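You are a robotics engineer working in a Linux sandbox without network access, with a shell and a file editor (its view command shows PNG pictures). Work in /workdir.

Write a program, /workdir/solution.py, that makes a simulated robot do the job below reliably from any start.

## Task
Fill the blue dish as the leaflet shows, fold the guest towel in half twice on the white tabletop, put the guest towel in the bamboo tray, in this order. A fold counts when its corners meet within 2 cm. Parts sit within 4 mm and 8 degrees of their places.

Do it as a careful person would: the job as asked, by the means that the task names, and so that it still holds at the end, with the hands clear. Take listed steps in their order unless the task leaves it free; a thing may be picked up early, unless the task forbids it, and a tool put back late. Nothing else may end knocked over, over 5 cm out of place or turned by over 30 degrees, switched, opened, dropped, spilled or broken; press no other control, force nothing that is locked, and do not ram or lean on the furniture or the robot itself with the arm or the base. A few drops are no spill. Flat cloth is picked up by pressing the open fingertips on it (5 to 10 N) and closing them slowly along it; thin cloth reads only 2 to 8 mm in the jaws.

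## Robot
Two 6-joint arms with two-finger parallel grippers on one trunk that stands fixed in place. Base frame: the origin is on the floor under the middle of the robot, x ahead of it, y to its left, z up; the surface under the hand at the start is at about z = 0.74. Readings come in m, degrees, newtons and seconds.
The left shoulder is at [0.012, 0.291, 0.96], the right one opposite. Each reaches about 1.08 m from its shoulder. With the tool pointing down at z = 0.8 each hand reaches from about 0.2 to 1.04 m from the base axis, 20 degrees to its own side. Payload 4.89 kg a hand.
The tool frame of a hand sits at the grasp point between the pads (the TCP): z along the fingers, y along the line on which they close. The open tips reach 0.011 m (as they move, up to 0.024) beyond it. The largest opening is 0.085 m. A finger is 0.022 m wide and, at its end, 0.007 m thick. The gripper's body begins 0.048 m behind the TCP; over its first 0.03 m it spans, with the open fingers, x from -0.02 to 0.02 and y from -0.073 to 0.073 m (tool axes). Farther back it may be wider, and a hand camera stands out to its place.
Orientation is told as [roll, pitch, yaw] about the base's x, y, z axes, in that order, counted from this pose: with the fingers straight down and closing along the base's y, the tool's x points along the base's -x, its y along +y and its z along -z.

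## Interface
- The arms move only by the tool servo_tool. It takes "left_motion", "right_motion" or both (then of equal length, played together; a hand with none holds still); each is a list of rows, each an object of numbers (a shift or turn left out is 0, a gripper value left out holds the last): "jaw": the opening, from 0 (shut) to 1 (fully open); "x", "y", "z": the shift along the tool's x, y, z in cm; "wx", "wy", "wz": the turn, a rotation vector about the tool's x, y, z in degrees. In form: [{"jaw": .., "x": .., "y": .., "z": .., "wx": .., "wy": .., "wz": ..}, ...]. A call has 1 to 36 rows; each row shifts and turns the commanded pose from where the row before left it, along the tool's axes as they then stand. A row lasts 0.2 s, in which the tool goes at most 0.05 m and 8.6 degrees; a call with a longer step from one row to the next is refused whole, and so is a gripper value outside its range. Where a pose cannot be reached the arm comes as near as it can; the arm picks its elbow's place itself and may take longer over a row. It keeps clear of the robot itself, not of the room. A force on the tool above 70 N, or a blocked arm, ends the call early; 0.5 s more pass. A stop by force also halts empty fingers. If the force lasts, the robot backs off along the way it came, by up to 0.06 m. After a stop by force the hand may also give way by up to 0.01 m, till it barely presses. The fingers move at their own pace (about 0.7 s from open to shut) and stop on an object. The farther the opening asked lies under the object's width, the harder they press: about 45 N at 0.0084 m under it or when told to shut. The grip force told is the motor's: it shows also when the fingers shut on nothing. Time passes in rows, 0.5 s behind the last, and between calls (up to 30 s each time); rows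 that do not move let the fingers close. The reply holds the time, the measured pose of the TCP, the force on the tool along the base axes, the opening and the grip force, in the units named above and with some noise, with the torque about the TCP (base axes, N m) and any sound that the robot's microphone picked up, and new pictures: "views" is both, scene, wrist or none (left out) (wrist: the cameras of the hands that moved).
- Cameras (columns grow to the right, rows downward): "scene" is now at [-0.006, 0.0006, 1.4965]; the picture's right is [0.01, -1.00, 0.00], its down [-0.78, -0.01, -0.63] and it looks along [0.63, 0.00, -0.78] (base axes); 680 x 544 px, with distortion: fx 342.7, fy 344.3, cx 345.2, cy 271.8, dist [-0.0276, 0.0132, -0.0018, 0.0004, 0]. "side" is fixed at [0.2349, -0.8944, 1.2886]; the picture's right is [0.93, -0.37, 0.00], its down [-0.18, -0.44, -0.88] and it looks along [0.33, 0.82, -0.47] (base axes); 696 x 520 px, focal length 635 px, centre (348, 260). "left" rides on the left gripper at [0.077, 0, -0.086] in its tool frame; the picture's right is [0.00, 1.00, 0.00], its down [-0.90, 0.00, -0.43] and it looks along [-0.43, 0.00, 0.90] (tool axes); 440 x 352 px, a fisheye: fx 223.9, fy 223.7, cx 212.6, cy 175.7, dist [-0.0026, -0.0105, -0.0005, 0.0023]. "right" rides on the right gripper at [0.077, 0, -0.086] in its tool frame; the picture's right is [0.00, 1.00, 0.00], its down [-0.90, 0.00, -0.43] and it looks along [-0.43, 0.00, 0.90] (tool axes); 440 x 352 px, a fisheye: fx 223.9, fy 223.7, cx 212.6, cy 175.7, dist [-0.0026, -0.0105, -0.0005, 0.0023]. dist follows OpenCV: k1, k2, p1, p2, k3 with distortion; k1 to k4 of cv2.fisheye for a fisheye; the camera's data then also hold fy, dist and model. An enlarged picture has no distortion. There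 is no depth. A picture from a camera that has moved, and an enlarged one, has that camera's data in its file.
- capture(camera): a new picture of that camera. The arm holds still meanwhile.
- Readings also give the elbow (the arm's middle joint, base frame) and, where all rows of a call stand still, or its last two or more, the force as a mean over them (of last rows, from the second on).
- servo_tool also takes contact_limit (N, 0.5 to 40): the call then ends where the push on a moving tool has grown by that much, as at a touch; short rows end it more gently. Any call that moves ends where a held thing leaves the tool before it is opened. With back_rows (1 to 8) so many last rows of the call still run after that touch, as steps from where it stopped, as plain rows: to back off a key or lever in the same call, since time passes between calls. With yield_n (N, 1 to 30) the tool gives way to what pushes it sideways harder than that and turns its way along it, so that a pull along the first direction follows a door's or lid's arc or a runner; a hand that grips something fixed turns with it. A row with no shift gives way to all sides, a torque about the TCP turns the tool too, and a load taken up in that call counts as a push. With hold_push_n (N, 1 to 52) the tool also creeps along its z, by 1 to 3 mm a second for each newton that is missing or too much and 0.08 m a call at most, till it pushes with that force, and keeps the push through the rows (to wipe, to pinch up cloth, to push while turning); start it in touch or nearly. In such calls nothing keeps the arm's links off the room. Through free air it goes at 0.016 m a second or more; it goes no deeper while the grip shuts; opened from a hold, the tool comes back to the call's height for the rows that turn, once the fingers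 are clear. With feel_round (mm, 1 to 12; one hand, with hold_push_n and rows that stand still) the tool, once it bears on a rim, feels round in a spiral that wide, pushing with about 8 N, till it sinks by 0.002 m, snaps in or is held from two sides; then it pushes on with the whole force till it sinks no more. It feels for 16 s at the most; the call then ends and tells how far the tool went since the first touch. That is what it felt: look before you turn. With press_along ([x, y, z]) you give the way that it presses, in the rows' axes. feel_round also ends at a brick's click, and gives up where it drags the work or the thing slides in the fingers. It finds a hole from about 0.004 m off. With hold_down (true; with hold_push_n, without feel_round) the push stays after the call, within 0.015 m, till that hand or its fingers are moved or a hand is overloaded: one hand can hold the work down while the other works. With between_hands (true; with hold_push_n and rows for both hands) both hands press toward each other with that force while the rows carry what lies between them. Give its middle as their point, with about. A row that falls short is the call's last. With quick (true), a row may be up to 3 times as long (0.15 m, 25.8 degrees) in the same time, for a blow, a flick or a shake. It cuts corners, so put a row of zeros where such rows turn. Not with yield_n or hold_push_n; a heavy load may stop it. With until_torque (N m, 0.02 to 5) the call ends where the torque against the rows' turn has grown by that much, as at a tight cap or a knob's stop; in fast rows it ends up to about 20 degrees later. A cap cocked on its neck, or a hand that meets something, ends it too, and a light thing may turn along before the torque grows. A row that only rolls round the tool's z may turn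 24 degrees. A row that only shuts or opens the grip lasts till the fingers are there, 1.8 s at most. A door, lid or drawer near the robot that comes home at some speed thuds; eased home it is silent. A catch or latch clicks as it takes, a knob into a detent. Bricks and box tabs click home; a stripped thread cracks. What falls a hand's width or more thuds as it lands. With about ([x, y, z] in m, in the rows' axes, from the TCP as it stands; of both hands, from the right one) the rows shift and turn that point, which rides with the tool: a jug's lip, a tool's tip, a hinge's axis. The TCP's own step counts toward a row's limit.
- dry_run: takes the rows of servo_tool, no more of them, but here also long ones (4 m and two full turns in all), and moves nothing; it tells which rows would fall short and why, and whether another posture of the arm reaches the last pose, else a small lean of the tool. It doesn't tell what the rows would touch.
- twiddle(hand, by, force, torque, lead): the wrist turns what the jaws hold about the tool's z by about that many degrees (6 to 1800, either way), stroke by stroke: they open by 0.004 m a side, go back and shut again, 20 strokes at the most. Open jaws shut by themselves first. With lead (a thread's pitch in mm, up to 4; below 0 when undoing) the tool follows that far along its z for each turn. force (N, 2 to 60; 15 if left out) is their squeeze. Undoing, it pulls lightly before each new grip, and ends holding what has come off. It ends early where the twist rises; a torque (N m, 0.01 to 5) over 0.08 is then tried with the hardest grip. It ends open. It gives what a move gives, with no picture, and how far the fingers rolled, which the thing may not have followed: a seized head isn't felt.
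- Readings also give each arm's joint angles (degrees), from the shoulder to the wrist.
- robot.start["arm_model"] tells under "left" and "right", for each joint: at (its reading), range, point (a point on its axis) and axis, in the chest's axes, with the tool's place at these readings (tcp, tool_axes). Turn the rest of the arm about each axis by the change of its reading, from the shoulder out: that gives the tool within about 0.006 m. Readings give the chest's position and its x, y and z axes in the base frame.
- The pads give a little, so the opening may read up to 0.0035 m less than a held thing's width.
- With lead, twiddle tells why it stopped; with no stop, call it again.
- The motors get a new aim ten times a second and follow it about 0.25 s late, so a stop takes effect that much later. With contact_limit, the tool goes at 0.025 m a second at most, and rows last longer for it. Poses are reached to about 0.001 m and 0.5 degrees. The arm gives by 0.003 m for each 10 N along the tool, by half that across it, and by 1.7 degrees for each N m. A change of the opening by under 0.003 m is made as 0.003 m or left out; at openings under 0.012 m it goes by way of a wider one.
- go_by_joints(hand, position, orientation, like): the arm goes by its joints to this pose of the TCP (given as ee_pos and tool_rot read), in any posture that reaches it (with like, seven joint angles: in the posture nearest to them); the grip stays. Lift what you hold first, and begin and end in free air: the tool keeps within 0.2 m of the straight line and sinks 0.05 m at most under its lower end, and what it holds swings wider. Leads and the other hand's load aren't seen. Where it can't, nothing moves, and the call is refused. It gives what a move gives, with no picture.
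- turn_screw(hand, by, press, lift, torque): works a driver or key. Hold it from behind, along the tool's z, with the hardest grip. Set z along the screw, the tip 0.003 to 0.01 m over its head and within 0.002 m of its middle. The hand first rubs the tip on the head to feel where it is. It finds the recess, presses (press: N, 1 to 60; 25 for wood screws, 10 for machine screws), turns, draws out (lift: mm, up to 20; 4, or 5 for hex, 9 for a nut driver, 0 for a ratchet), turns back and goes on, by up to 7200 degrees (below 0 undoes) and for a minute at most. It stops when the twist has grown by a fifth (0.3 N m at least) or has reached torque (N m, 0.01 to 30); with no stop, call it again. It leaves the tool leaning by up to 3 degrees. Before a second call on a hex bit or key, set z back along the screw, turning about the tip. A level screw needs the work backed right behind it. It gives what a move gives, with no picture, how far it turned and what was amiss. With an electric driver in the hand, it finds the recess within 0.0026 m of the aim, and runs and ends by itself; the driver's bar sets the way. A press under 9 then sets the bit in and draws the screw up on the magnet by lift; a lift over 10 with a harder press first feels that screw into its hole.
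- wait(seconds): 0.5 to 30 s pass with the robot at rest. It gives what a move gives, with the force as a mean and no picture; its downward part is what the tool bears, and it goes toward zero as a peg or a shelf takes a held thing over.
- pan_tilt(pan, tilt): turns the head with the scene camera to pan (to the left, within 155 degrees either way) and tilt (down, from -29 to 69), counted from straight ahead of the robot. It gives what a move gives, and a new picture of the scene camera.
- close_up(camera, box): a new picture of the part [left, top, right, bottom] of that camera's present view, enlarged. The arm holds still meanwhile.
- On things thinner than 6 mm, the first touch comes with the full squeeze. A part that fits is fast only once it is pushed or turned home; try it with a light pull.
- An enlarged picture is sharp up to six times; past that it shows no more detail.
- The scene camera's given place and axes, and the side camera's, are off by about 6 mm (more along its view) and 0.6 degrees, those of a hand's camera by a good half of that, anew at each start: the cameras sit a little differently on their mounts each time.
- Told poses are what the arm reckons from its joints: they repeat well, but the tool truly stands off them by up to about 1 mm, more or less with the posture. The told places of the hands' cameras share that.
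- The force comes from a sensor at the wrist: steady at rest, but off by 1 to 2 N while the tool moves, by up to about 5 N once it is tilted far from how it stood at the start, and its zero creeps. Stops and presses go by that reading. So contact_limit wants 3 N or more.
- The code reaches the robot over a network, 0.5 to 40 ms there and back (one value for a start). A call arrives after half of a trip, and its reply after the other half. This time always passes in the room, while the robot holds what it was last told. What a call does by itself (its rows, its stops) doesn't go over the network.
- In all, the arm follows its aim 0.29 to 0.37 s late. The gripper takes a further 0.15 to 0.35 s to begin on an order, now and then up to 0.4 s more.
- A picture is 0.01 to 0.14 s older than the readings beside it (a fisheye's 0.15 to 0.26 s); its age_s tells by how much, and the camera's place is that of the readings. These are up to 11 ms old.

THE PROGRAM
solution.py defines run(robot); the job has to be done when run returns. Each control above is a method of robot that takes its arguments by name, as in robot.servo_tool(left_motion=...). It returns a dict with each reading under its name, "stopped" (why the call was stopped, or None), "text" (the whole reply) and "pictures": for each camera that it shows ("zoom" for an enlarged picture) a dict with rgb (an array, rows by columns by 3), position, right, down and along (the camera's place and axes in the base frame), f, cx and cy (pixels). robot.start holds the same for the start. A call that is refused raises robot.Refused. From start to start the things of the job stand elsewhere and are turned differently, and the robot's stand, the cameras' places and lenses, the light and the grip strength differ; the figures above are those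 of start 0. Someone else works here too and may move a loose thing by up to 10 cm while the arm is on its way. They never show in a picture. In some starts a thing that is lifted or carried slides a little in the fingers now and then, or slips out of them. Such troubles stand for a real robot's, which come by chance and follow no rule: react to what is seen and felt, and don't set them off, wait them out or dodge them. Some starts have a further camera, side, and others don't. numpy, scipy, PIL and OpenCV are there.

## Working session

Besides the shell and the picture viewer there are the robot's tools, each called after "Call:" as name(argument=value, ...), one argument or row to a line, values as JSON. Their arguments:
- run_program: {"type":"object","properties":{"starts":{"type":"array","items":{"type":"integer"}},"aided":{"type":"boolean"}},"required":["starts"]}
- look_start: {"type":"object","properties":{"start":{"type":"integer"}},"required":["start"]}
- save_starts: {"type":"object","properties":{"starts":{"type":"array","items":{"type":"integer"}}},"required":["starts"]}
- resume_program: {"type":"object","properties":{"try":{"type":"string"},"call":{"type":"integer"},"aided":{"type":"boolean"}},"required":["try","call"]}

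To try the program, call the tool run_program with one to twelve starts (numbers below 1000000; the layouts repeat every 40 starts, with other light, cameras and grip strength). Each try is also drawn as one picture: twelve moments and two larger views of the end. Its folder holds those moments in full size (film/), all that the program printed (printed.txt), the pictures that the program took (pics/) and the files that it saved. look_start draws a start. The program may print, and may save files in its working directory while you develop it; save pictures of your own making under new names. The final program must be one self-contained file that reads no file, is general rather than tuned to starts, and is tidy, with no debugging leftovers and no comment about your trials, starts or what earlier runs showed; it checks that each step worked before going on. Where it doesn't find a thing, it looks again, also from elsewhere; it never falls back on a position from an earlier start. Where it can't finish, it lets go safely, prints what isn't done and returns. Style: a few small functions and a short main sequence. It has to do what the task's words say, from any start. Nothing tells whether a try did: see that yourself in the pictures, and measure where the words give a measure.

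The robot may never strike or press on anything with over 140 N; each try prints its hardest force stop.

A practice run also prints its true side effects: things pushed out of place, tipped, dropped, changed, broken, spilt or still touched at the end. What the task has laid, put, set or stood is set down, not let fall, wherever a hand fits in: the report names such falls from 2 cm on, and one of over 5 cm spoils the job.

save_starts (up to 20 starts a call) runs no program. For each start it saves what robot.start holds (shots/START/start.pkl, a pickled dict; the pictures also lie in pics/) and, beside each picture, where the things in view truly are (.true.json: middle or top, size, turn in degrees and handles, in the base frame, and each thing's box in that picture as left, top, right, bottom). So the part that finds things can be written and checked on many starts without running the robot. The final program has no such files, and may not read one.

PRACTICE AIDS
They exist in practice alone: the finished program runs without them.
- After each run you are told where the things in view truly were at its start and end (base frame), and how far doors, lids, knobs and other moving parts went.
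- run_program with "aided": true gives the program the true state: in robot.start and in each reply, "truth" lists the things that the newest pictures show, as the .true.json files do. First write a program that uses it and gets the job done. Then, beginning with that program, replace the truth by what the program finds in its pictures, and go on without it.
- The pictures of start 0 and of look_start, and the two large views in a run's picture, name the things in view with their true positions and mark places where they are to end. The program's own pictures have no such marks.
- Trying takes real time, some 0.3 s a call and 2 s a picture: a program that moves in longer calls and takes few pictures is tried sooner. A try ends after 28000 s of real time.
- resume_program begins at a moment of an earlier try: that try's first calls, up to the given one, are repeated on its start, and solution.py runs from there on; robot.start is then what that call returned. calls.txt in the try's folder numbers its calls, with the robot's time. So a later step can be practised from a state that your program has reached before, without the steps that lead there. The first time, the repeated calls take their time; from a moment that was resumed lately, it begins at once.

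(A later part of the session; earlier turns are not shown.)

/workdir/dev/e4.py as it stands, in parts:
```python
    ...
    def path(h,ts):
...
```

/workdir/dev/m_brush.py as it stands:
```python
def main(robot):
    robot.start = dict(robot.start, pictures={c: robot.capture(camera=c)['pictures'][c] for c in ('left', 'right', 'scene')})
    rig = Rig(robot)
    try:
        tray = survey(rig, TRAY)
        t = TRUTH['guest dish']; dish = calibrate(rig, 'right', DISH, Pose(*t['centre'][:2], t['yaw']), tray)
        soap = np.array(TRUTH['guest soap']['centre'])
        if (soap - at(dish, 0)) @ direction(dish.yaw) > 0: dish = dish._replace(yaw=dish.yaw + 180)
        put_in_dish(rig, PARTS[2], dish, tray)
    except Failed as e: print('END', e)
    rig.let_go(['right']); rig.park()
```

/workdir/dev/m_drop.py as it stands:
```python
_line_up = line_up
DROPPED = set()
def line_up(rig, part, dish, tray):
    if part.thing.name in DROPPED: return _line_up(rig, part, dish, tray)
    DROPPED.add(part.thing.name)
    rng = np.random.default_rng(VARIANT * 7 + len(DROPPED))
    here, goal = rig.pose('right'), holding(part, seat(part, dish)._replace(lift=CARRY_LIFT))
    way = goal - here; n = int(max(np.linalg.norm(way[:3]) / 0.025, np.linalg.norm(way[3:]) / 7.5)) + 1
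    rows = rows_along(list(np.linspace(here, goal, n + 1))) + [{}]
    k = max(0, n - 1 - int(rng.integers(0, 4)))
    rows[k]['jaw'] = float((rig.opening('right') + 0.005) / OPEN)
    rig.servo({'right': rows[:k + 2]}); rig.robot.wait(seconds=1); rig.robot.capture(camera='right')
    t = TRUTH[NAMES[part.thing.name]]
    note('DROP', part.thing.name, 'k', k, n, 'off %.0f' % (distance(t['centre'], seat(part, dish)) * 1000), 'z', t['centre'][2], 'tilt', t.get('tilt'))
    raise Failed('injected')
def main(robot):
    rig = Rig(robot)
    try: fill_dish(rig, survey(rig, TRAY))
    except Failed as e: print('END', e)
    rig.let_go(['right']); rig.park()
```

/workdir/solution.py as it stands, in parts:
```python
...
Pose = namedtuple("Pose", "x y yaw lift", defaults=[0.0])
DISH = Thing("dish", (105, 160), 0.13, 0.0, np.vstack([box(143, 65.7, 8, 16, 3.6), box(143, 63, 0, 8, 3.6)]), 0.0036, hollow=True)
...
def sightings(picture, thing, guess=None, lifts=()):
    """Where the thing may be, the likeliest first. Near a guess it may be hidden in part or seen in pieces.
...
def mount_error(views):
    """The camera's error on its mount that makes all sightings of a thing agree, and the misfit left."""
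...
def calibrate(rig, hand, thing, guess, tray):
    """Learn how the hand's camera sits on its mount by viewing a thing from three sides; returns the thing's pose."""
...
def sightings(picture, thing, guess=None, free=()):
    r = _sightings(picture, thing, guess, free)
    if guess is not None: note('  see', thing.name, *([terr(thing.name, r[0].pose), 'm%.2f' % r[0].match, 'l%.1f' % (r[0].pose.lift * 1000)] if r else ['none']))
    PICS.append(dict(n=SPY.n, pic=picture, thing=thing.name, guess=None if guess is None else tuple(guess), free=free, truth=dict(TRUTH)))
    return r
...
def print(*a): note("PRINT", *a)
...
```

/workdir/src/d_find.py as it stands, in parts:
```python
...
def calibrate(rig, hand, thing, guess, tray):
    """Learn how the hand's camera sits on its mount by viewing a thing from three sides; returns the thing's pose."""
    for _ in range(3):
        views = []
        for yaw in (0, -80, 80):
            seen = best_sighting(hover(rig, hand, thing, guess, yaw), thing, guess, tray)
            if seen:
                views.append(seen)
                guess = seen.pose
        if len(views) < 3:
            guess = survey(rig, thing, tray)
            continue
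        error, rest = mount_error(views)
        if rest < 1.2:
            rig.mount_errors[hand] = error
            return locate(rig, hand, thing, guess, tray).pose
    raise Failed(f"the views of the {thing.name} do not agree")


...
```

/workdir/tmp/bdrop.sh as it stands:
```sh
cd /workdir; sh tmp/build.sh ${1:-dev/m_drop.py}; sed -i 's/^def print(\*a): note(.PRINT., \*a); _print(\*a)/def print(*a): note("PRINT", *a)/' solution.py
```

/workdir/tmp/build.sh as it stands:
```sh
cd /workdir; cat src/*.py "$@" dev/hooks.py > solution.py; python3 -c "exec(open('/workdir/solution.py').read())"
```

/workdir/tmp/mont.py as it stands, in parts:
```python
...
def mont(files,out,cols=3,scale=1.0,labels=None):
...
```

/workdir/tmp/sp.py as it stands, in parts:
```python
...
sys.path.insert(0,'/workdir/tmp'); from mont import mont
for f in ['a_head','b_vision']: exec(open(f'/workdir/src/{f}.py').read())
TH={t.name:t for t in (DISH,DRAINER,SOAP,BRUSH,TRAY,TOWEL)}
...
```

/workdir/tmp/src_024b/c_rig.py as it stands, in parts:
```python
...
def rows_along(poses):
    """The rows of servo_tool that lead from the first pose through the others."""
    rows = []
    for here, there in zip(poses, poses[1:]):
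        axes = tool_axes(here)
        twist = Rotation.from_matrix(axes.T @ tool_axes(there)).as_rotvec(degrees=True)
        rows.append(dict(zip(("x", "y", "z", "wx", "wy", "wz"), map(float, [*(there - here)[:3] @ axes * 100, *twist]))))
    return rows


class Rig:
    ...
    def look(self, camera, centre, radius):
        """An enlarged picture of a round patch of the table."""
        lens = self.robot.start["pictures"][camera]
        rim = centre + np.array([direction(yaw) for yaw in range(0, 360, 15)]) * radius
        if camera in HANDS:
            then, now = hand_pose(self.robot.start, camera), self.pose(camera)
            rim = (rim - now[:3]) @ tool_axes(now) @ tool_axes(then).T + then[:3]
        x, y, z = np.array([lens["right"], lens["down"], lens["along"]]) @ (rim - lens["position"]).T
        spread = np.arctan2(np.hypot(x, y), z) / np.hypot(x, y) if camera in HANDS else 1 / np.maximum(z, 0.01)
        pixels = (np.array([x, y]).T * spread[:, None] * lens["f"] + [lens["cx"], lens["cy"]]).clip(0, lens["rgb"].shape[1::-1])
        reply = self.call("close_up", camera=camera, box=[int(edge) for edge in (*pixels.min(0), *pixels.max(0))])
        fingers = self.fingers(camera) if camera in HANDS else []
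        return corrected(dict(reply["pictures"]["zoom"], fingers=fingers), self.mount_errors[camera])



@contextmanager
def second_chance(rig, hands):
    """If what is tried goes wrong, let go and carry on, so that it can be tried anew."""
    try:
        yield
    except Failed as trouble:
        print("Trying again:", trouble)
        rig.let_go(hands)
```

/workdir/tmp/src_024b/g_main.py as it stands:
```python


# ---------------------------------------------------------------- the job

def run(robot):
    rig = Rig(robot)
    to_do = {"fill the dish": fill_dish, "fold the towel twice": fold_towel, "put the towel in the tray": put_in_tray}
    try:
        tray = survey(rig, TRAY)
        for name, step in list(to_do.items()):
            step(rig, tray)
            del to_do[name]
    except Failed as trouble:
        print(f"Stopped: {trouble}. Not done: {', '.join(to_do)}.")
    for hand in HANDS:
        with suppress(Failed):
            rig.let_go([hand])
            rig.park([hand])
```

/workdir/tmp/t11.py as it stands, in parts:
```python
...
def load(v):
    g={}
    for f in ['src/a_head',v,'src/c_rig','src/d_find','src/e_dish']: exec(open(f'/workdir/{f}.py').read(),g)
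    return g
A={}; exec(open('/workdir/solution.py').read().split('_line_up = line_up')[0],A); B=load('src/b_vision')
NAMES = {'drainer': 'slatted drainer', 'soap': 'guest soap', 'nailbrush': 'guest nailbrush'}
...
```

Call:
resume_program(
  try="025_start126",
  call=129,
  aided=true,
)

```text
start 126: the program ran to its end; ended at 283 s after 27 calls; force stops 0; side effects: none; picture: runs/028_start126/film.png
truly, at the start (base frame, m): guest dish middle [0.623, -0.224, 0.748], turned -90.0 degrees; slatted drainer middle [0.815, -0.47, 0.748], turned 75.0 degrees; guest soap middle [0.911, -0.382, 0.751], turned 136.0 degrees; guest nailbrush middle [0.795, -0.273, 0.754], turned 117.0 degrees; guest towel middle [0.831, 0.063, 0.743], its own corners [[0.661, 0.261, 0.743], [0.717, -0.156, 0.743], [0.992, -0.13, 0.743], [0.936, 0.287, 0.743]], 100% lying open; white tabletop top [0.92, 0.05, 0.74], turned -90.0 degrees; bamboo tray top [0.78, 0.435, 0.745], turned -90.0 degrees; bamboo tray middle [0.78, 0.435, 0.751], turned -90.0 degrees
truly, at the end (base frame, m): guest dish middle [0.623, -0.224, 0.748], turned -90.0 degrees; slatted drainer middle [0.624, -0.2, 0.753], turned -90.0 degrees; guest soap middle [0.623, -0.203, 0.773], turned -90.0 degrees; guest nailbrush middle [0.61, -0.273, 0.772], turned 97.0 degrees; guest towel middle [0.831, 0.063, 0.743], its own corners [[0.661, 0.261, 0.743], [0.717, -0.156, 0.743], [0.992, -0.13, 0.743], [0.936, 0.287, 0.743]], 100% lying open; white tabletop top [0.92, 0.05, 0.74], turned -90.0 degrees; bamboo tray top [0.78, 0.435, 0.745], turned -90.0 degrees
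```

```bash
cd /workdir; tail -2 runs/028_start126/log.txt | cut -c1-120; python3 - <<'E'
import pickle
for f in ['a_head','b_vision']: exec(open(f'/workdir/src/{f}.py').read())
E={}
for s in (126,133):
    P=[x for x in pickle.load(open(f'/workdir/runs/025_start{s}/pics.pkl','rb')) if x['thing']=='dish' and x['guess']][:3]
    E[s]=mount_error([sightings(x['pic'],DISH,Pose(*x['guess']))[0] for x in P])[0].round(3).tolist()
s=open('dev/m_brush.py').read()
s=s.replace("dish = calibrate(rig, 'right', DISH, Pose(*t['centre'][:2], t['yaw']), tray)","dish = Pose(*t['centre'][:2], t['yaw']); rig.mount_errors['right'] = np.array(%r if dish.y > -0.26 else %r)"%(E[126],E[133]))
open('dev/m_brush.py','w').write(s)
E
sh tmp/bdrop.sh dev/m_brush.py; sed -i "s/VARIANT = int(os.getcwd.*/VARIANT = 0/" solution.py
```

```text
#23 t276   see dish tilt0 err(2.9 -2.8 -0.5 l0.0) m0.54 l0.0
#23 t276 PRINT END the views of the dish do not agree
```

Call:
resume_program(
  try="025_start126",
  call=129,
  aided=true,
)

```text
start 126: the program ran to its end; ended at 458 s after 102 calls; force stops 0; side effects: none; picture: runs/029_start126/film.png
truly, at the start (base frame, m): guest dish middle [0.623, -0.224, 0.748], turned -90.0 degrees; slatted drainer middle [0.815, -0.47, 0.748], turned 75.0 degrees; guest soap middle [0.911, -0.382, 0.751], turned 136.0 degrees; guest nailbrush middle [0.795, -0.273, 0.754], turned 117.0 degrees; guest towel middle [0.831, 0.063, 0.743], its own corners [[0.661, 0.261, 0.743], [0.717, -0.156, 0.743], [0.992, -0.13, 0.743], [0.936, 0.287, 0.743]], 100% lying open; white tabletop top [0.92, 0.05, 0.74], turned -90.0 degrees; bamboo tray top [0.78, 0.435, 0.745], turned -90.0 degrees; bamboo tray middle [0.78, 0.435, 0.751], turned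 -90.0 degrees
truly, at the end (base frame, m): guest dish middle [0.623, -0.224, 0.748], turned -90.0 degrees; slatted drainer middle [0.624, -0.2, 0.753], turned -90.0 degrees; guest soap middle [0.623, -0.203, 0.773], turned -90.0 degrees; guest nailbrush middle [0.624, -0.273, 0.759], turned -90.0 degrees; guest towel middle [0.831, 0.063, 0.743], its own corners [[0.661, 0.261, 0.743], [0.717, -0.156, 0.743], [0.992, -0.13, 0.743], [0.936, 0.287, 0.743]], 100% lying open; white tabletop top [0.92, 0.05, 0.74], turned -90.0 degrees; bamboo tray top [0.78, 0.435, 0.745], turned -90.0 degrees
```

Call:
resume_program(
  try="025_start133",
  call=141,
  aided=true,
)

```text
start 133: the program ran to its end; ended at 427 s after 64 calls; force stops 0; side effects: none; picture: runs/030_start133/film.png
truly, at the start (base frame, m): guest dish middle [0.636, -0.3, 0.748], turned -95.0 degrees; slatted drainer middle [0.735, -0.171, 0.748], turned 65.0 degrees; guest soap middle [0.88, -0.298, 0.751], turned -53.0 degrees; guest nailbrush middle [0.743, -0.269, 0.754], turned 45.0 degrees; guest towel middle [0.739, 0.126, 0.743], its own corners [[0.567, 0.322, 0.743], [0.628, -0.095, 0.743], [0.903, -0.066, 0.743], [0.841, 0.351, 0.743]], 100% lying open; white tabletop top [0.87, 0.1, 0.74], turned -90.0 degrees; bamboo tray top [0.73, 0.485, 0.745], turned -90.0 degrees; bamboo tray middle [0.73, 0.485, 0.751], turned -90.0 degrees
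truly, at the end (base frame, m): guest dish middle [0.636, -0.3, 0.748], turned -95.0 degrees; slatted drainer middle [0.638, -0.278, 0.753], turned 86.0 degrees; guest soap middle [0.639, -0.277, 0.773], turned -95.0 degrees; guest nailbrush middle [0.631, -0.348, 0.759], turned 85.0 degrees; guest towel middle [0.739, 0.126, 0.743], its own corners [[0.567, 0.322, 0.743], [0.628, -0.095, 0.743], [0.903, -0.066, 0.743], [0.841, 0.351, 0.743]], 100% lying open; white tabletop top [0.87, 0.1, 0.74], turned -90.0 degrees; bamboo tray top [0.73, 0.485, 0.745], turned -90.0 degrees
```

```bash
cd /workdir; set -e; python3 - <<'E'
def sub(f,a,b):
    s=open(f).read(); assert s.count(a)==1,(f,a,s.count(a)); open(f,'w').write(s.replace(a,b))
sub('src/d_find.py','''    for _ in range(3):
        views = []''','''    for tolerance in (1.2, 1.2, 2.5):
        views = []''')
sub('src/d_find.py','if rest < 1.2:','if rest < tolerance:')
sub('src/g_main.py','except Failed as trouble:','except Exception as trouble:')
sub('src/c_rig.py','self.mount_errors[camera])\n\n\n\n@contextmanager','self.mount_errors[camera])\n\n\n@contextmanager')
import re,glob
parts=[open(f).read().strip('\n') for f in sorted(glob.glob('src/*.py'))]
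for f,p in zip(sorted(glob.glob('src/*.py')),parts): open(f,'w').write(p+'\n'+('' if 'g_main' in f else '\n\n'))
E
cat src/*.py > solution.py; python3 -m pyflakes solution.py 2>&1 | head; python3 -m pycodestyle --max-line-length=140 solution.py 2>&1 | head; awk 'length>132{print FILENAME":"FNR": "length}' solution.py; wc -l solution.py
python3 - <<'E'
import ast,re
s=open('/workdir/solution.py').read(); t=ast.parse(s)
names=[n.name for n in ast.walk(t) if isinstance(n,(ast.FunctionDef,ast.ClassDef))]+[x.id for n in t.body if isinstance(n,ast.Assign) for x in n.targets]
print('unused:',[n for n in names if len(re.findall(r'\b'+n+r'\b',s))<2])
print('longest:',sorted([(n.end_lineno-n.lineno+1,n.name) for n in ast.walk(t) if isinstance(n,ast.FunctionDef)])[-5:])
E
grep -n "truth\|open(\|pickle\|sleep" solution.py || true; rm -rf tmp/src_final1; cp -r src tmp/src_final1
```

```text
python3.13: No module named pyflakes
python3.13: No module named pycodestyle
solution.py:350: 138
solution.py:703: 134
solution.py:820: 133
878 solution.py
unused: ['run', '__init__']
longest: [(17, 'calibrate'), (17, 'square_up'), (21, 'put_in_dish'), (23, 'sightings'), (29, 'first_fold')]
```

Call:
run_program(
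  starts=[20,21,22,23,24,25,26,27,28,29],
)

```text
start 20: the program ran to its end; ended at 397 s after 194 calls; force stops 0; side effects: none; picture: runs/031_start20/film.png
truly, at the start (base frame, m): guest dish middle [0.523, -0.353, 0.748], turned 94.0 degrees; slatted drainer middle [0.748, -0.249, 0.748], turned -115.0 degrees; guest soap middle [0.625, -0.346, 0.751], turned -142.0 degrees; guest nailbrush middle [0.761, -0.408, 0.754], turned -47.0 degrees; guest towel middle [0.671, 0.061, 0.743], its own corners [[0.516, 0.27, 0.743], [0.544, -0.15, 0.743], [0.82, -0.143, 0.743], [0.791, 0.277, 0.743]], 100% lying open; white tabletop top [0.82, 0.05, 0.74], turned -90.0 degrees; bamboo tray top [0.68, 0.435, 0.745], turned -90.0 degrees; bamboo tray middle [0.68, 0.435, 0.751], turned -90.0 degrees
truly, at the end (base frame, m): guest dish middle [0.523, -0.353, 0.748], turned 94.0 degrees; slatted drainer middle [0.526, -0.376, 0.753], turned 94.0 degrees; guest soap middle [0.524, -0.376, 0.773], turned 94.0 degrees; guest nailbrush middle [0.521, -0.304, 0.759], turned -86.0 degrees; guest towel middle [0.672, 0.433, 0.757], its own corners [[0.605, 0.341, 0.769], [0.607, 0.333, 0.748], [0.606, 0.333, 0.754], [0.609, 0.331, 0.759]], 26% lying open; white tabletop top [0.82, 0.05, 0.74], turned -90.0 degrees; bamboo tray top [0.68, 0.435, 0.745], turned -90.0 degrees

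start 21: the program ran to its end; ended at 380 s after 196 calls; force stops 0; side effects: none; picture: runs/031_start21/film.png
truly, at the start (base frame, m): guest dish middle [0.452, -0.224, 0.748], turned -104.0 degrees; slatted drainer middle [0.666, -0.186, 0.748], turned -87.0 degrees; guest soap middle [0.661, -0.357, 0.751], turned 178.0 degrees; guest nailbrush middle [0.564, -0.313, 0.754], turned -117.0 degrees; guest towel middle [0.611, 0.094, 0.743], its own corners [[0.462, 0.307, 0.743], [0.478, -0.114, 0.743], [0.754, -0.114, 0.743], [0.737, 0.307, 0.743]], 100% lying open; white tabletop top [0.72, 0.1, 0.74], turned -90.0 degrees; bamboo tray top [0.58, 0.485, 0.745], turned -90.0 degrees; leaflet middle [0.902, -0.272, 0.873], turned -88.0 degrees; bamboo tray middle [0.58, 0.485, 0.751], turned -90.0 degrees
truly, at the end (base frame, m): guest dish middle [0.452, -0.224, 0.748], turned -104.0 degrees; slatted drainer middle [0.457, -0.2, 0.753], turned 76.0 degrees; guest soap middle [0.457, -0.2, 0.773], turned -104.0 degrees; guest nailbrush middle [0.441, -0.27, 0.759], turned -104.0 degrees; guest towel middle [0.579, 0.489, 0.757], its own corners [[0.514, 0.39, 0.768], [0.519, 0.39, 0.748], [0.517, 0.388, 0.753], [0.521, 0.383, 0.758]], 27% lying open; white tabletop top [0.72, 0.1, 0.74], turned -90.0 degrees; bamboo tray top [0.58, 0.485, 0.745], turned -90.0 degrees; bamboo tray middle [0.58, 0.485, 0.751], turned -90.0 degrees

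start 22: the program ran to its end; ended at 386 s after 190 calls; force stops 0; side effects: none; picture: runs/031_start22/film.png
truly, at the start (base frame, m): guest dish middle [0.785, -0.329, 0.748], turned 87.0 degrees; slatted drainer middle [0.66, -0.325, 0.748], turned -92.0 degrees; guest soap middle [0.563, -0.277, 0.751], turned -83.0 degrees; guest nailbrush middle [0.674, -0.495, 0.754], turned -74.0 degrees; guest towel middle [0.609, 0.013, 0.743], its own corners [[0.446, 0.215, 0.743], [0.49, -0.203, 0.743], [0.766, -0.185, 0.743], [0.721, 0.234, 0.743]], 100% lying open; white tabletop top [0.77, 0.0, 0.74], turned -90.0 degrees; bamboo tray top [0.63, 0.385, 0.745], turned -90.0 degrees; leaflet middle [0.958, -0.362, 0.873], turned -95.0 degrees; bamboo tray middle [0.63, 0.385, 0.751], turned -90.0 degrees
truly, at the end (base frame, m): guest dish middle [0.785, -0.329, 0.748], turned 87.0 degrees; slatted drainer middle [0.784, -0.353, 0.753], turned -93.0 degrees; guest soap middle [0.784, -0.353, 0.773], turned 87.0 degrees; guest nailbrush middle [0.788, -0.28, 0.759], turned 87.0 degrees; guest towel middle [0.623, 0.391, 0.758], its own corners [[0.551, 0.298, 0.768], [0.562, 0.293, 0.748], [0.56, 0.295, 0.754], [0.556, 0.29, 0.759]], 26% lying open; white tabletop top [0.77, 0.0, 0.74], turned -90.0 degrees; bamboo tray top [0.63, 0.385, 0.745], turned -90.0 degrees

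start 23: the program ran to its end; ended at 378 s after 190 calls; force stops 0; side effects: none; picture: runs/031_start23/film.png
truly, at the start (base frame, m): guest dish middle [0.624, -0.201, 0.748], turned 14.0 degrees; slatted drainer middle [0.602, -0.356, 0.748], turned 46.0 degrees; guest soap middle [0.793, -0.194, 0.751], turned 108.0 degrees; guest nailbrush middle [0.499, -0.237, 0.754], turned -147.0 degrees; guest towel middle [0.64, 0.149, 0.743], its own corners [[0.472, 0.348, 0.743], [0.525, -0.07, 0.743], [0.8, -0.046, 0.743], [0.747, 0.372, 0.743]], 100% lying open; white tabletop top [0.77, 0.15, 0.74], turned -90.0 degrees; bamboo tray top [0.63, 0.535, 0.745], turned -90.0 degrees; bamboo tray middle [0.63, 0.535, 0.751], turned -90.0 degrees
truly, at the end (base frame, m): guest dish middle [0.624, -0.201, 0.748], turned 14.0 degrees; slatted drainer middle [0.603, -0.207, 0.753], turned 14.0 degrees; guest soap middle [0.603, -0.208, 0.773], turned -166.0 degrees; guest nailbrush middle [0.67, -0.19, 0.759], turned -166.0 degrees; guest towel middle [0.625, 0.538, 0.757], its own corners [[0.557, 0.44, 0.768], [0.563, 0.441, 0.748], [0.561, 0.439, 0.754], [0.562, 0.433, 0.759]], 26% lying open; white tabletop top [0.77, 0.15, 0.74], turned -90.0 degrees; bamboo tray top [0.63, 0.535, 0.745], turned -90.0 degrees; bamboo tray middle [0.63, 0.535, 0.751], turned -90.0 degrees

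start 24: the program ran to its end; ended at 385 s after 192 calls; force stops 0; side effects: none; picture: runs/031_start24/film.png
truly, at the start (base frame, m): guest dish middle [0.531, -0.17, 0.748], turned -92.0 degrees; slatted drainer middle [0.633, -0.167, 0.748], turned 16.0 degrees; guest soap middle [0.753, -0.264, 0.751], turned 154.0 degrees; guest nailbrush middle [0.792, -0.37, 0.754], turned -98.0 degrees; guest towel middle [0.69, 0.099, 0.743], its own corners [[0.522, 0.298, 0.743], [0.575, -0.12, 0.743], [0.85, -0.096, 0.743], [0.797, 0.322, 0.743]], 100% lying open; white tabletop top [0.82, 0.1, 0.74], turned -90.0 degrees; bamboo tray top [0.68, 0.485, 0.745], turned -90.0 degrees; bamboo tray middle [0.68, 0.485, 0.751], turned -90.0 degrees; leaflet middle [0.975, -0.09, 0.873], turned -87.0 degrees
truly, at the end (base frame, m): guest dish middle [0.528, -0.17, 0.748], turned -89.0 degrees; slatted drainer middle [0.529, -0.146, 0.753], turned 90.0 degrees; guest soap middle [0.528, -0.145, 0.773], turned -90.0 degrees; guest nailbrush middle [0.528, -0.219, 0.759], turned -89.0 degrees; guest towel middle [0.673, 0.492, 0.758], its own corners [[0.601, 0.401, 0.769], [0.607, 0.397, 0.748], [0.603, 0.396, 0.754], [0.606, 0.392, 0.759]], 26% lying open; white tabletop top [0.82, 0.1, 0.74], turned -90.0 degrees; bamboo tray top [0.68, 0.485, 0.745], turned -90.0 degrees

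start 25: the program ran to its end; ended at 414 s after 211 calls; force stops 0; side effects: none; picture: runs/031_start25/film.png
truly, at the start (base frame, m): guest dish middle [0.662, -0.459, 0.748], turned 129.0 degrees; slatted drainer middle [0.798, -0.221, 0.748], turned -179.0 degrees; guest soap middle [0.773, -0.456, 0.751], turned -87.0 degrees; guest nailbrush middle [0.704, -0.313, 0.754], turned 32.0 degrees; guest towel middle [0.778, 0.035, 0.743], its own corners [[0.594, 0.22, 0.743], [0.681, -0.192, 0.743], [0.953, -0.146, 0.743], [0.866, 0.266, 0.743]], 100% lying open; white tabletop top [0.87, 0.05, 0.74], turned -90.0 degrees; bamboo tray top [0.73, 0.435, 0.745], turned -90.0 degrees; bamboo tray middle [0.73, 0.435, 0.751], turned -90.0 degrees
truly, at the end (base frame, m): guest dish middle [0.662, -0.459, 0.748], turned 129.0 degrees; slatted drainer middle [0.676, -0.477, 0.753], turned 128.0 degrees; guest soap middle [0.677, -0.479, 0.773], turned -52.0 degrees; guest nailbrush middle [0.633, -0.421, 0.759], turned -52.0 degrees; guest towel middle [0.727, 0.439, 0.757], its own corners [[0.663, 0.336, 0.77], [0.667, 0.341, 0.748], [0.666, 0.343, 0.755], [0.67, 0.332, 0.759]], 27% lying open; white tabletop top [0.87, 0.05, 0.74], turned -90.0 degrees; bamboo tray top [0.73, 0.435, 0.745], turned -90.0 degrees

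start 26: the program ran to its end; ended at 403 s after 205 calls; force stops 0; side effects: none; picture: runs/031_start26/film.png
truly, at the start (base frame, m): guest dish middle [0.544, -0.211, 0.748], turned -109.0 degrees; slatted drainer middle [0.759, -0.185, 0.748], turned -96.0 degrees; guest soap middle [0.606, -0.404, 0.751], turned -106.0 degrees; guest nailbrush middle [0.703, -0.327, 0.754], turned -98.0 degrees; guest towel middle [0.663, 0.121, 0.743], its own corners [[0.482, 0.308, 0.743], [0.562, -0.105, 0.743], [0.835, -0.063, 0.743], [0.755, 0.35, 0.743]], 100% lying open; white tabletop top [0.82, 0.1, 0.74], turned -90.0 degrees; bamboo tray top [0.68, 0.485, 0.745], turned -90.0 degrees; bamboo tray middle [0.68, 0.485, 0.751], turned -90.0 degrees
truly, at the end (base frame, m): guest dish middle [0.544, -0.211, 0.748], turned -109.0 degrees; slatted drainer middle [0.552, -0.189, 0.753], turned -109.0 degrees; guest soap middle [0.551, -0.19, 0.773], turned -109.0 degrees; guest nailbrush middle [0.528, -0.258, 0.759], turned -109.0 degrees; guest towel middle [0.673, 0.495, 0.758], its own corners [[0.608, 0.403, 0.77], [0.609, 0.395, 0.748], [0.606, 0.394, 0.754], [0.611, 0.395, 0.759]], 26% lying open; white tabletop top [0.82, 0.1, 0.74], turned -90.0 degrees; bamboo tray top [0.68, 0.485, 0.745], turned -90.0 degrees
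Trying again: stopped in row 11 (left hand): the held thing left the tool; the commanded pose is now the measured one

start 27: the program ran to its end; ended at 372 s after 190 calls; force stops 0; side effects: none; picture: runs/031_start27/film.png
truly, at the start (base frame, m): guest dish middle [0.635, -0.36, 0.748], turned 36.0 degrees; slatted drainer middle [0.816, -0.369, 0.748], turned 109.0 degrees; guest soap middle [0.744, -0.552, 0.751], turned -148.0 degrees; guest nailbrush middle [0.924, -0.408, 0.754], turned 76.0 degrees; guest towel middle [0.769, -0.07, 0.743], its own corners [[0.606, 0.132, 0.743], [0.65, -0.286, 0.743], [0.926, -0.268, 0.743], [0.881, 0.151, 0.743]], 100% lying open; white tabletop top [0.87, -0.05, 0.74], turned -90.0 degrees; bamboo tray top [0.73, 0.335, 0.745], turned -90.0 degrees; bamboo tray middle [0.73, 0.335, 0.751], turned -90.0 degrees
truly, at the end (base frame, m): guest dish middle [0.635, -0.36, 0.748], turned 36.0 degrees; slatted drainer middle [0.616, -0.373, 0.753], turned -143.0 degrees; guest soap middle [0.616, -0.373, 0.773], turned -143.0 degrees; guest nailbrush middle [0.674, -0.33, 0.759], turned 37.0 degrees; guest towel middle [0.725, 0.336, 0.757], its own corners [[0.661, 0.235, 0.768], [0.66, 0.24, 0.748], [0.659, 0.237, 0.754], [0.665, 0.231, 0.757]], 27% lying open; white tabletop top [0.87, -0.05, 0.74], turned -90.0 degrees; bamboo tray top [0.73, 0.335, 0.745], turned -90.0 degrees

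start 28: the program ran to its end; ended at 378 s after 194 calls; force stops 0; side effects: none; picture: runs/031_start28/film.png
truly, at the start (base frame, m): guest dish middle [0.578, -0.376, 0.748], turned 35.0 degrees; slatted drainer middle [0.757, -0.329, 0.748], turned -88.0 degrees; guest soap middle [0.574, -0.162, 0.751], turned 75.0 degrees; guest nailbrush middle [0.785, -0.155, 0.754], turned 83.0 degrees; guest towel middle [0.624, 0.115, 0.743], its own corners [[0.462, 0.318, 0.743], [0.504, -0.1, 0.743], [0.78, -0.084, 0.743], [0.737, 0.335, 0.743]], 100% lying open; white tabletop top [0.77, 0.1, 0.74], turned -90.0 degrees; bamboo tray top [0.63, 0.485, 0.745], turned -90.0 degrees; bamboo tray middle [0.63, 0.485, 0.751], turned -90.0 degrees
truly, at the end (base frame, m): guest dish middle [0.578, -0.376, 0.748], turned 35.0 degrees; slatted drainer middle [0.558, -0.389, 0.753], turned 35.0 degrees; guest soap middle [0.557, -0.389, 0.773], turned 35.0 degrees; guest nailbrush middle [0.617, -0.347, 0.759], turned 35.0 degrees; guest towel middle [0.623, 0.493, 0.758], its own corners [[0.551, 0.402, 0.767], [0.56, 0.391, 0.748], [0.554, 0.398, 0.754], [0.558, 0.394, 0.759]], 26% lying open; white tabletop top [0.77, 0.1, 0.74], turned -90.0 degrees; bamboo tray top [0.63, 0.485, 0.745], turned -90.0 degrees; bamboo tray middle [0.63, 0.485, 0.751], turned -90.0 degrees

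start 29: the program ran to its end; ended at 386 s after 192 calls; force stops 0; side effects: none; picture: runs/031_start29/film.png
truly, at the start (base frame, m): guest dish middle [0.7, -0.219, 0.748], turned -179.0 degrees; slatted drainer middle [0.679, -0.347, 0.748], turned -47.0 degrees; guest soap middle [0.524, -0.363, 0.751], turned 116.0 degrees; guest nailbrush middle [0.842, -0.27, 0.754], turned 154.0 degrees; guest towel middle [0.721, 0.068, 0.743], its own corners [[0.562, 0.274, 0.743], [0.598, -0.146, 0.743], [0.874, -0.133, 0.743], [0.837, 0.286, 0.743]], 100% lying open; white tabletop top [0.82, 0.1, 0.74], turned -90.0 degrees; bamboo tray top [0.68, 0.485, 0.745], turned -90.0 degrees; leaflet middle [1.021, -0.224, 0.873], turned -96.0 degrees; bamboo tray middle [0.68, 0.485, 0.751], turned -90.0 degrees
truly, at the end (base frame, m): guest dish middle [0.7, -0.219, 0.748], turned -179.0 degrees; slatted drainer middle [0.722, -0.22, 0.753], turned 1.0 degrees; guest soap middle [0.723, -0.219, 0.773], turned -180.0 degrees; guest nailbrush middle [0.651, -0.22, 0.759], turned -179.0 degrees; guest towel middle [0.68, 0.487, 0.757], its own corners [[0.624, 0.38, 0.77], [0.625, 0.387, 0.748], [0.622, 0.385, 0.753], [0.63, 0.378, 0.764]], 26% lying open; white tabletop top [0.82, 0.1, 0.74], turned -90.0 degrees; bamboo tray top [0.68, 0.485, 0.745], turned -90.0 degrees
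```

```bash
cd /workdir; cat tmp/pe.py | head -20; python3 tmp/pe.py 031; ls runs/031_start26; cat runs/031_start26/printed.txt; tail -42 runs/031_start26/calls.txt | cut -c1-60 | paste -sd' ' | sed 's/servo_tool/S/g; s/close_up/C/g; s/ s / /g'
```

```text
"""pe.py RUN: final part errors"""
import pickle,glob,sys
for f in ['a_head','b_vision']: exec(open(f'/workdir/src/{f}.py').read())
for d in sorted(glob.glob(f'/workdir/runs/{sys.argv[1]}_start*')):
    T=[x for x in pickle.load(open(d+'/pics.pkl','rb')) if 'truth' in x][-1]['truth']; D=T['guest dish']; o=[d[14:]]
    for n,a in (('slatted drainer',-.0234),('guest soap',-.0234),('guest nailbrush',.0484)):
        t=T[n]; e=(np.array(t['centre'])-placed([a,0,0],Pose(*D['centre'][:2],D['yaw'])))@turn(UP*D['yaw'])*1e3
        o.append('%s %4.1f %4.1f y%4.1f z%.0f'%(n.split()[1][:5],e[0],e[1],half_turn(t['yaw']-D['yaw']),e[2]))
    print(' | '.join(o))
calls.txt
film
film.png
pics
printed.txt
solution.py
Trying again: stopped in row 11 (left hand): the held thing left the tool; the commanded pose is now the measured one
164 322.0 C 165 324.1 S 166 325.7 S 167 329.3 S 168 329.4 C 169 334.5 S 170 335.9 S 171 337.9 S 172 339.5 S 173 342.8 S 174 345.2 S 175 345.2 C 176 347.7 S 177 347.7 C 178 351.2 S 179 351.2 C 180 353.3 S 181 354.7 S 182 358.3 S 183 358.3 C 184 364.6 S 185 366.8 S 186 371.8 S 187 374.3 S 188 376.7 S 189 378.3 S 190 380.9 S 191 382.6 S 192 383.6 S 193 386.2 S 194 388.8 S 195 388.8 C 196 391.3 S 197 391.3 C 198 394.7 S 199 394.7 C 200 396.6 S 201 397.6 S 202 400.1 S 203 401.1 S 204 402.1 S 205 403.1 STraceback (most recent call last):
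  File "/workdir/tmp/pe.py", line 5, in <module>
    T=[x for x in pickle.load(open(d+'/pics.pkl','rb')) if 'truth' in x][-1]['truth']; D=T['guest dish']; o=[d[14:]]
                              ~~~~^^^^^^^^^^^^^^^^^^^^
FileNotFoundError: [Errno 2] No such file or directory: '/workdir/runs/031_start20/pics.pkl'
```

View /workdir/runs/031_start26/film.png

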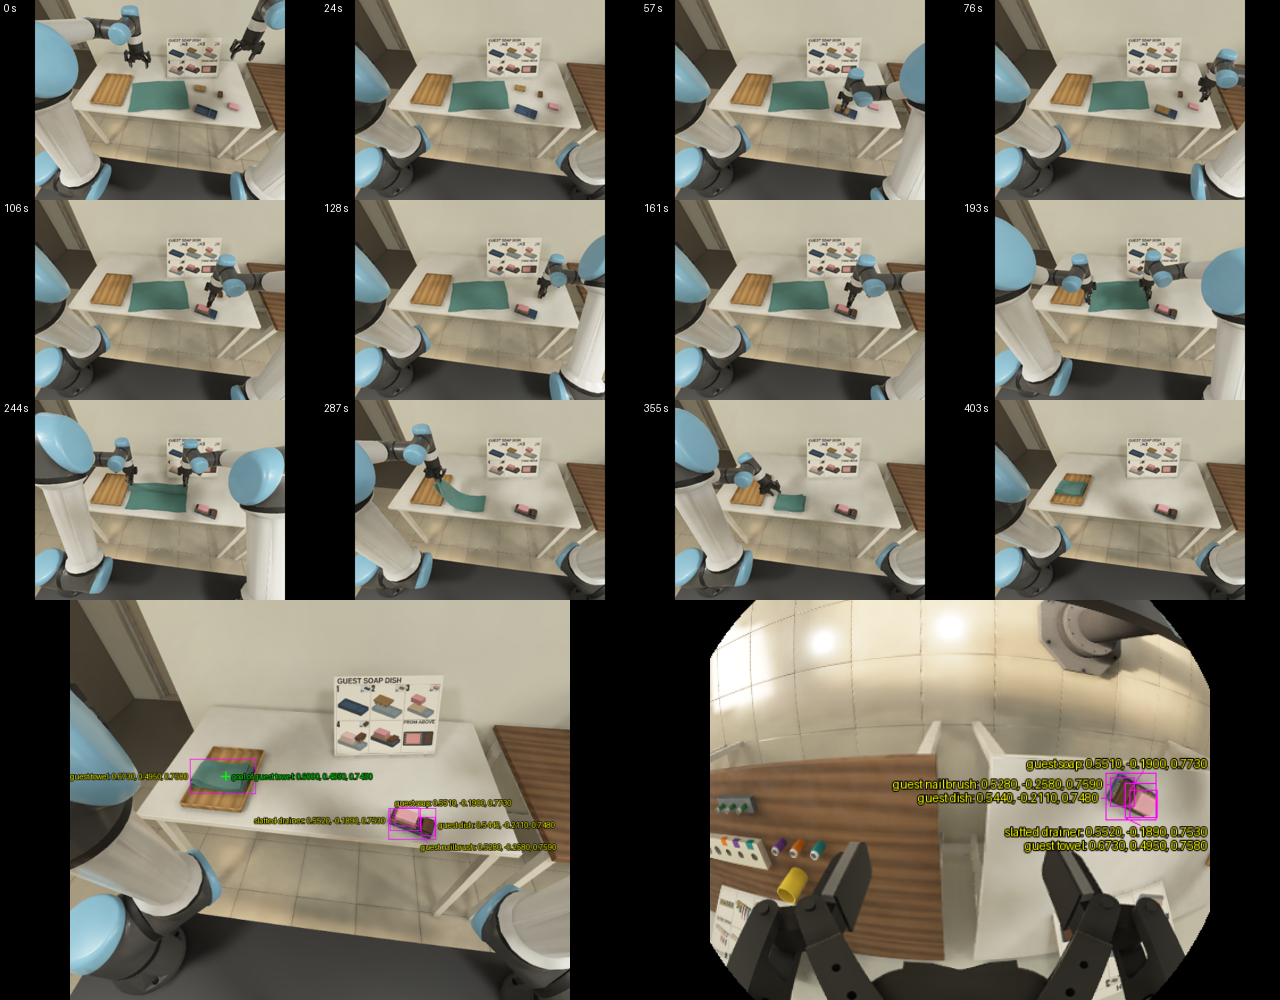

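```bash
cd /workdir; cat > tmp/meas.py <<'E'
import numpy as np,sys,itertools
for line in sys.stdin:
    v=line.split(); s=v[0]; v=np.array(v[1:],float); d=v[:3]; u=np.array([np.cos(np.radians(d[2])),np.sin(np.radians(d[2]))])
    e=[np.linalg.norm(v[3+3*k:5+3*k]-d[:2]-u*a) for k,a in enumerate((-23.4,-23.4,48.4))]; y=[abs((v[5+3*k]-d[2]+90)%180-90) for k in range(3)]
    C=v[12:].reshape(4,3); P=list(itertools.combinations(C,2))
    print(s,'parts mm',np.round(e,1),'deg',max(y),'| corners from above %.1f, with height %.1f'%(max(np.linalg.norm((a-b)[:2]) for a,b in P),max(np.linalg.norm(a-b) for a,b in P)))
E
python3 tmp/meas.py <<'E'
20 523 -353 94 526 -376 94 524 -376 94 521 -304 -86 605 341 769 607 333 748 606 333 754 609 331 759
21 452 -224 -104 457 -200 76 457 -200 -104 441 -270 -104 514 390 768 519 390 748 517 388 753 521 383 758
22 785 -329 87 784 -353 -93 784 -353 87 788 -280 87 551 298 768 562 293 748 560 295 754 556 290 759
23 624 -201 14 603 -207 14 603 -208 -166 670 -190 -166 557 440 768 563 441 748 561 439 754 562 433 759
24 528 -170 -89 529 -146 90 528 -145 -90 528 -219 -89 601 401 769 607 397 748 603 396 754 606 392 759
25 662 -459 129 676 -477 128 677 -479 -52 633 -421 -52 663 336 770 667 341 748 666 343 755 670 332 759
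26 544 -211 -109 552 -189 -109 551 -190 -109 528 -258 -109 608 403 770 609 395 748 606 394 754 611 395 759
27 635 -360 36 616 -373 -143 616 -373 -143 674 -330 37 661 235 768 660 240 748 659 237 754 665 231 757
28 578 -376 35 558 -389 35 557 -389 35 617 -347 35 551 402 767 560 391 748 554 398 754 558 394 759
29 700 -219 -179 722 -220 1 723 -219 -180 651 -220 -179 624 380 770 625 387 748 622 385 753 630 378 764
E
python3 - <<'E'
import cv2,glob,sys
sys.path.insert(0,'/workdir/tmp'); from mont import mont
ims=[]
for s in range(20,30):
    im=cv2.imread(f'/workdir/runs/031_start{s}/film.png')[600:1000,70:570]; im=cv2.resize(im,(375,300)); cv2.putText(im,str(s),(5,22),0,0.8,(255,0,0),2); ims.append(im)
mont(ims,'/workdir/tmp/m0.png',4)
E
```

```text
20 parts mm [1.4 0.7 1.6] deg 0.0 | corners from above 10.8, with height 22.6
21 parts mm [1.5 1.5 1.2] deg 0.0 | corners from above 9.9, with height 20.6
22 parts mm [0.7 0.7 0.8] deg 0.0 | corners from above 12.1, with height 23.4
23 parts mm [1.7 2.2 1.2] deg 0.0 | corners from above 8.6, with height 20.9
24 parts mm [1.5 1.7 1. ] deg 1.0 | corners from above 10.3, with height 22.2
25 parts mm [0.7 1.8 1.5] deg 1.0 | corners from above 11.7, with height 22.9
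26 parts mm [0.4 1.3 1.3] deg 0.0 | corners from above 9.2, with height 23.4
27 parts mm [0.8 0.8 1.6] deg 1.0 | corners from above 10.3, with height 20.6
28 parts mm [0.9 1.9 1.4] deg 0.0 | corners from above 14.2, with height 23.7
29 parts mm [2.  0.6 0.6] deg 1.0 | corners from above 10.6, with height 23.1
```

View /workdir/tmp/m0.png

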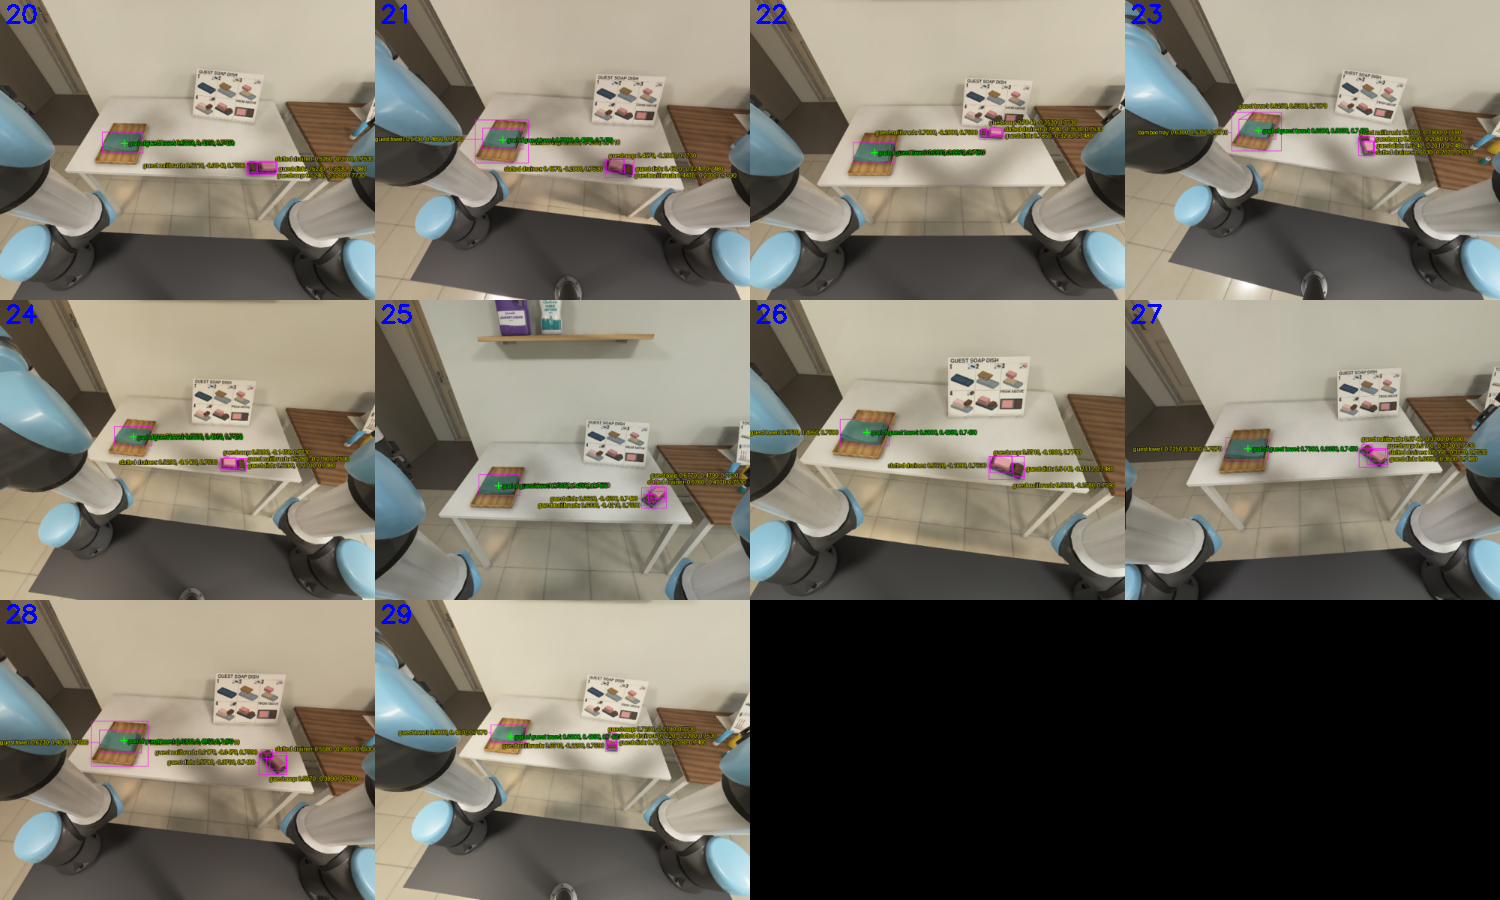

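```bash
cd /workdir; mkdir -p good; cp solution.py good/solution_031.py; grep -h "TOWEL fold1\|TOWEL fold2" runs/024_start12[0-3]/log.txt | cut -d' ' -f4- | cut -c1-150; cat dev/m_pat.py; python3 - <<'E'
import pickle,glob,cv2,sys,numpy as np
sys.path.insert(0,'/workdir/tmp'); from mont import mont
ims=[]
for d in sorted(glob.glob('/workdir/runs/024_start*')):
    X=[x for x in pickle.load(open(d+'/pics.pkl','rb')) if x.get('tag') in ('fold1','fold2','tray')]
    if X and len(ims)<4:
        for t in ('fold1','fold2'):
            im=np.ascontiguousarray([x for x in X if x['tag']==t][0]['pic']['rgb'][...,::-1]); ims.append(cv2.resize(im,(640,480)))
mont(ims[:4],'/workdir/tmp/m0.png',2)
E
```

```text
fold1 C0 [491. 242. 744.] C1 [ 487. -180.  743.] 3-0 [-7.  2. 10.] 2-1 [ 2. -0. 12.] top 0.759
fold2 C1 [483. -25. 743.] [ 2. -1.  6.] [-4.  3. 10.] [ 5. -2. 20.] spread 10.3 3d 20.7 top 0.773 0.28 [0.545, 0.075, 0.752] dir 92
fold2 C1 [483. -25. 743.] [ 2. -1.  6.] [-4.  3. 10.] [ 5. -2. 20.] spread 10.3 3d 20.7 top 0.773 0.28 [0.545, 0.075, 0.752] dir 92
fold1 C0 [579. 239. 744.] C1 [ 577. -182.  743.] 3-0 [-8.  0. 10.] 2-1 [ 0.  0. 11.] top 0.759
fold2 C1 [568. -26. 743.] [ 0. -2.  6.] [-6.  1. 11.] [ 2. -3. 20.] spread 8.9 3d 20.3 top 0.772 0.27 [0.631, 0.071, 0.752] dir 90
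fold2 C1 [568. -26. 743.] [ 0. -2.  6.] [-6.  1. 11.] [ 2. -3. 20.] spread 8.9 3d 20.3 top 0.772 0.27 [0.631, 0.071, 0.752] dir 90
fold1 C0 [460. 284. 744.] C1 [ 493. -136.  743.] 3-0 [-8.  2. 10.] 2-1 [ 2.  0. 12.] top 0.759
fold2 C1 [477.  18. 743.] [ 1. -1.  6.] [-7.  4.  9.] [ 2. -4. 21.] spread 12.0 3d 21.5 top 0.774 0.27 [0.531, 0.122, 0.752] dir 96
fold2 C1 [477.  18. 743.] [ 1. -1.  6.] [-7.  4.  9.] [ 2. -4. 21.] spread 12.0 3d 21.5 top 0.774 0.27 [0.531, 0.122, 0.752] dir 96
fold1 C0 [523. 238. 744.] C1 [ 529. -183.  743.] 3-0 [-5.  3.  9.] 2-1 [ 2. -3. 13.] top 0.759
fold2 C1 [519. -32. 743.] [ 1. -5.  6.] [-6. -3. 13.] [ 8. -8. 19.] spread 14.9 3d 22.1 top 0.774 0.28 [0.576, 0.069, 0.752] dir 92
fold2 C1 [519. -32. 743.] [ 1. -5.  6.] [-6. -3. 13.] [ 8. -8. 19.] spread 14.9 3d 22.1 top 0.774 0.28 [0.576, 0.069, 0.752] dir 92
def main(robot):
    rig = Rig(robot); rig.readings.update(robot.wait(seconds=0.5))
    def show(tag):
        robot.capture(camera='left'); t = TRUTH['guest towel']; C = np.array(t['own_corners']) * 1000
        _print(tag, (C - C[1]).round().tolist(), '3d %.1f' % np.linalg.norm(C[0] - C[1]), t['top_z']); return C / 1000
    C = show('start')
    for inset, force in ((0.015, 6), (0.04, 10), (0.025, 20)):
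        spot = C[0] + np.array([inset, inset, 0])
        rig.move({'left': aim('left', spot + UP * 0.06, 0, 0.0)}); rig.grip(['left'], 0.0)
        rig.move({'left': aim('left', spot + UP * 0.008, 0, 0.0)}, 0.01)
        rig.servo({'left': [{}] * 12}, hold_push_n=force)
        rig.shift(['left'], UP * 0.12, 0.01); rig.grip(['left'], OPEN); robot.wait(seconds=2)
        C = show('pat %s %s' % (inset, force))
```

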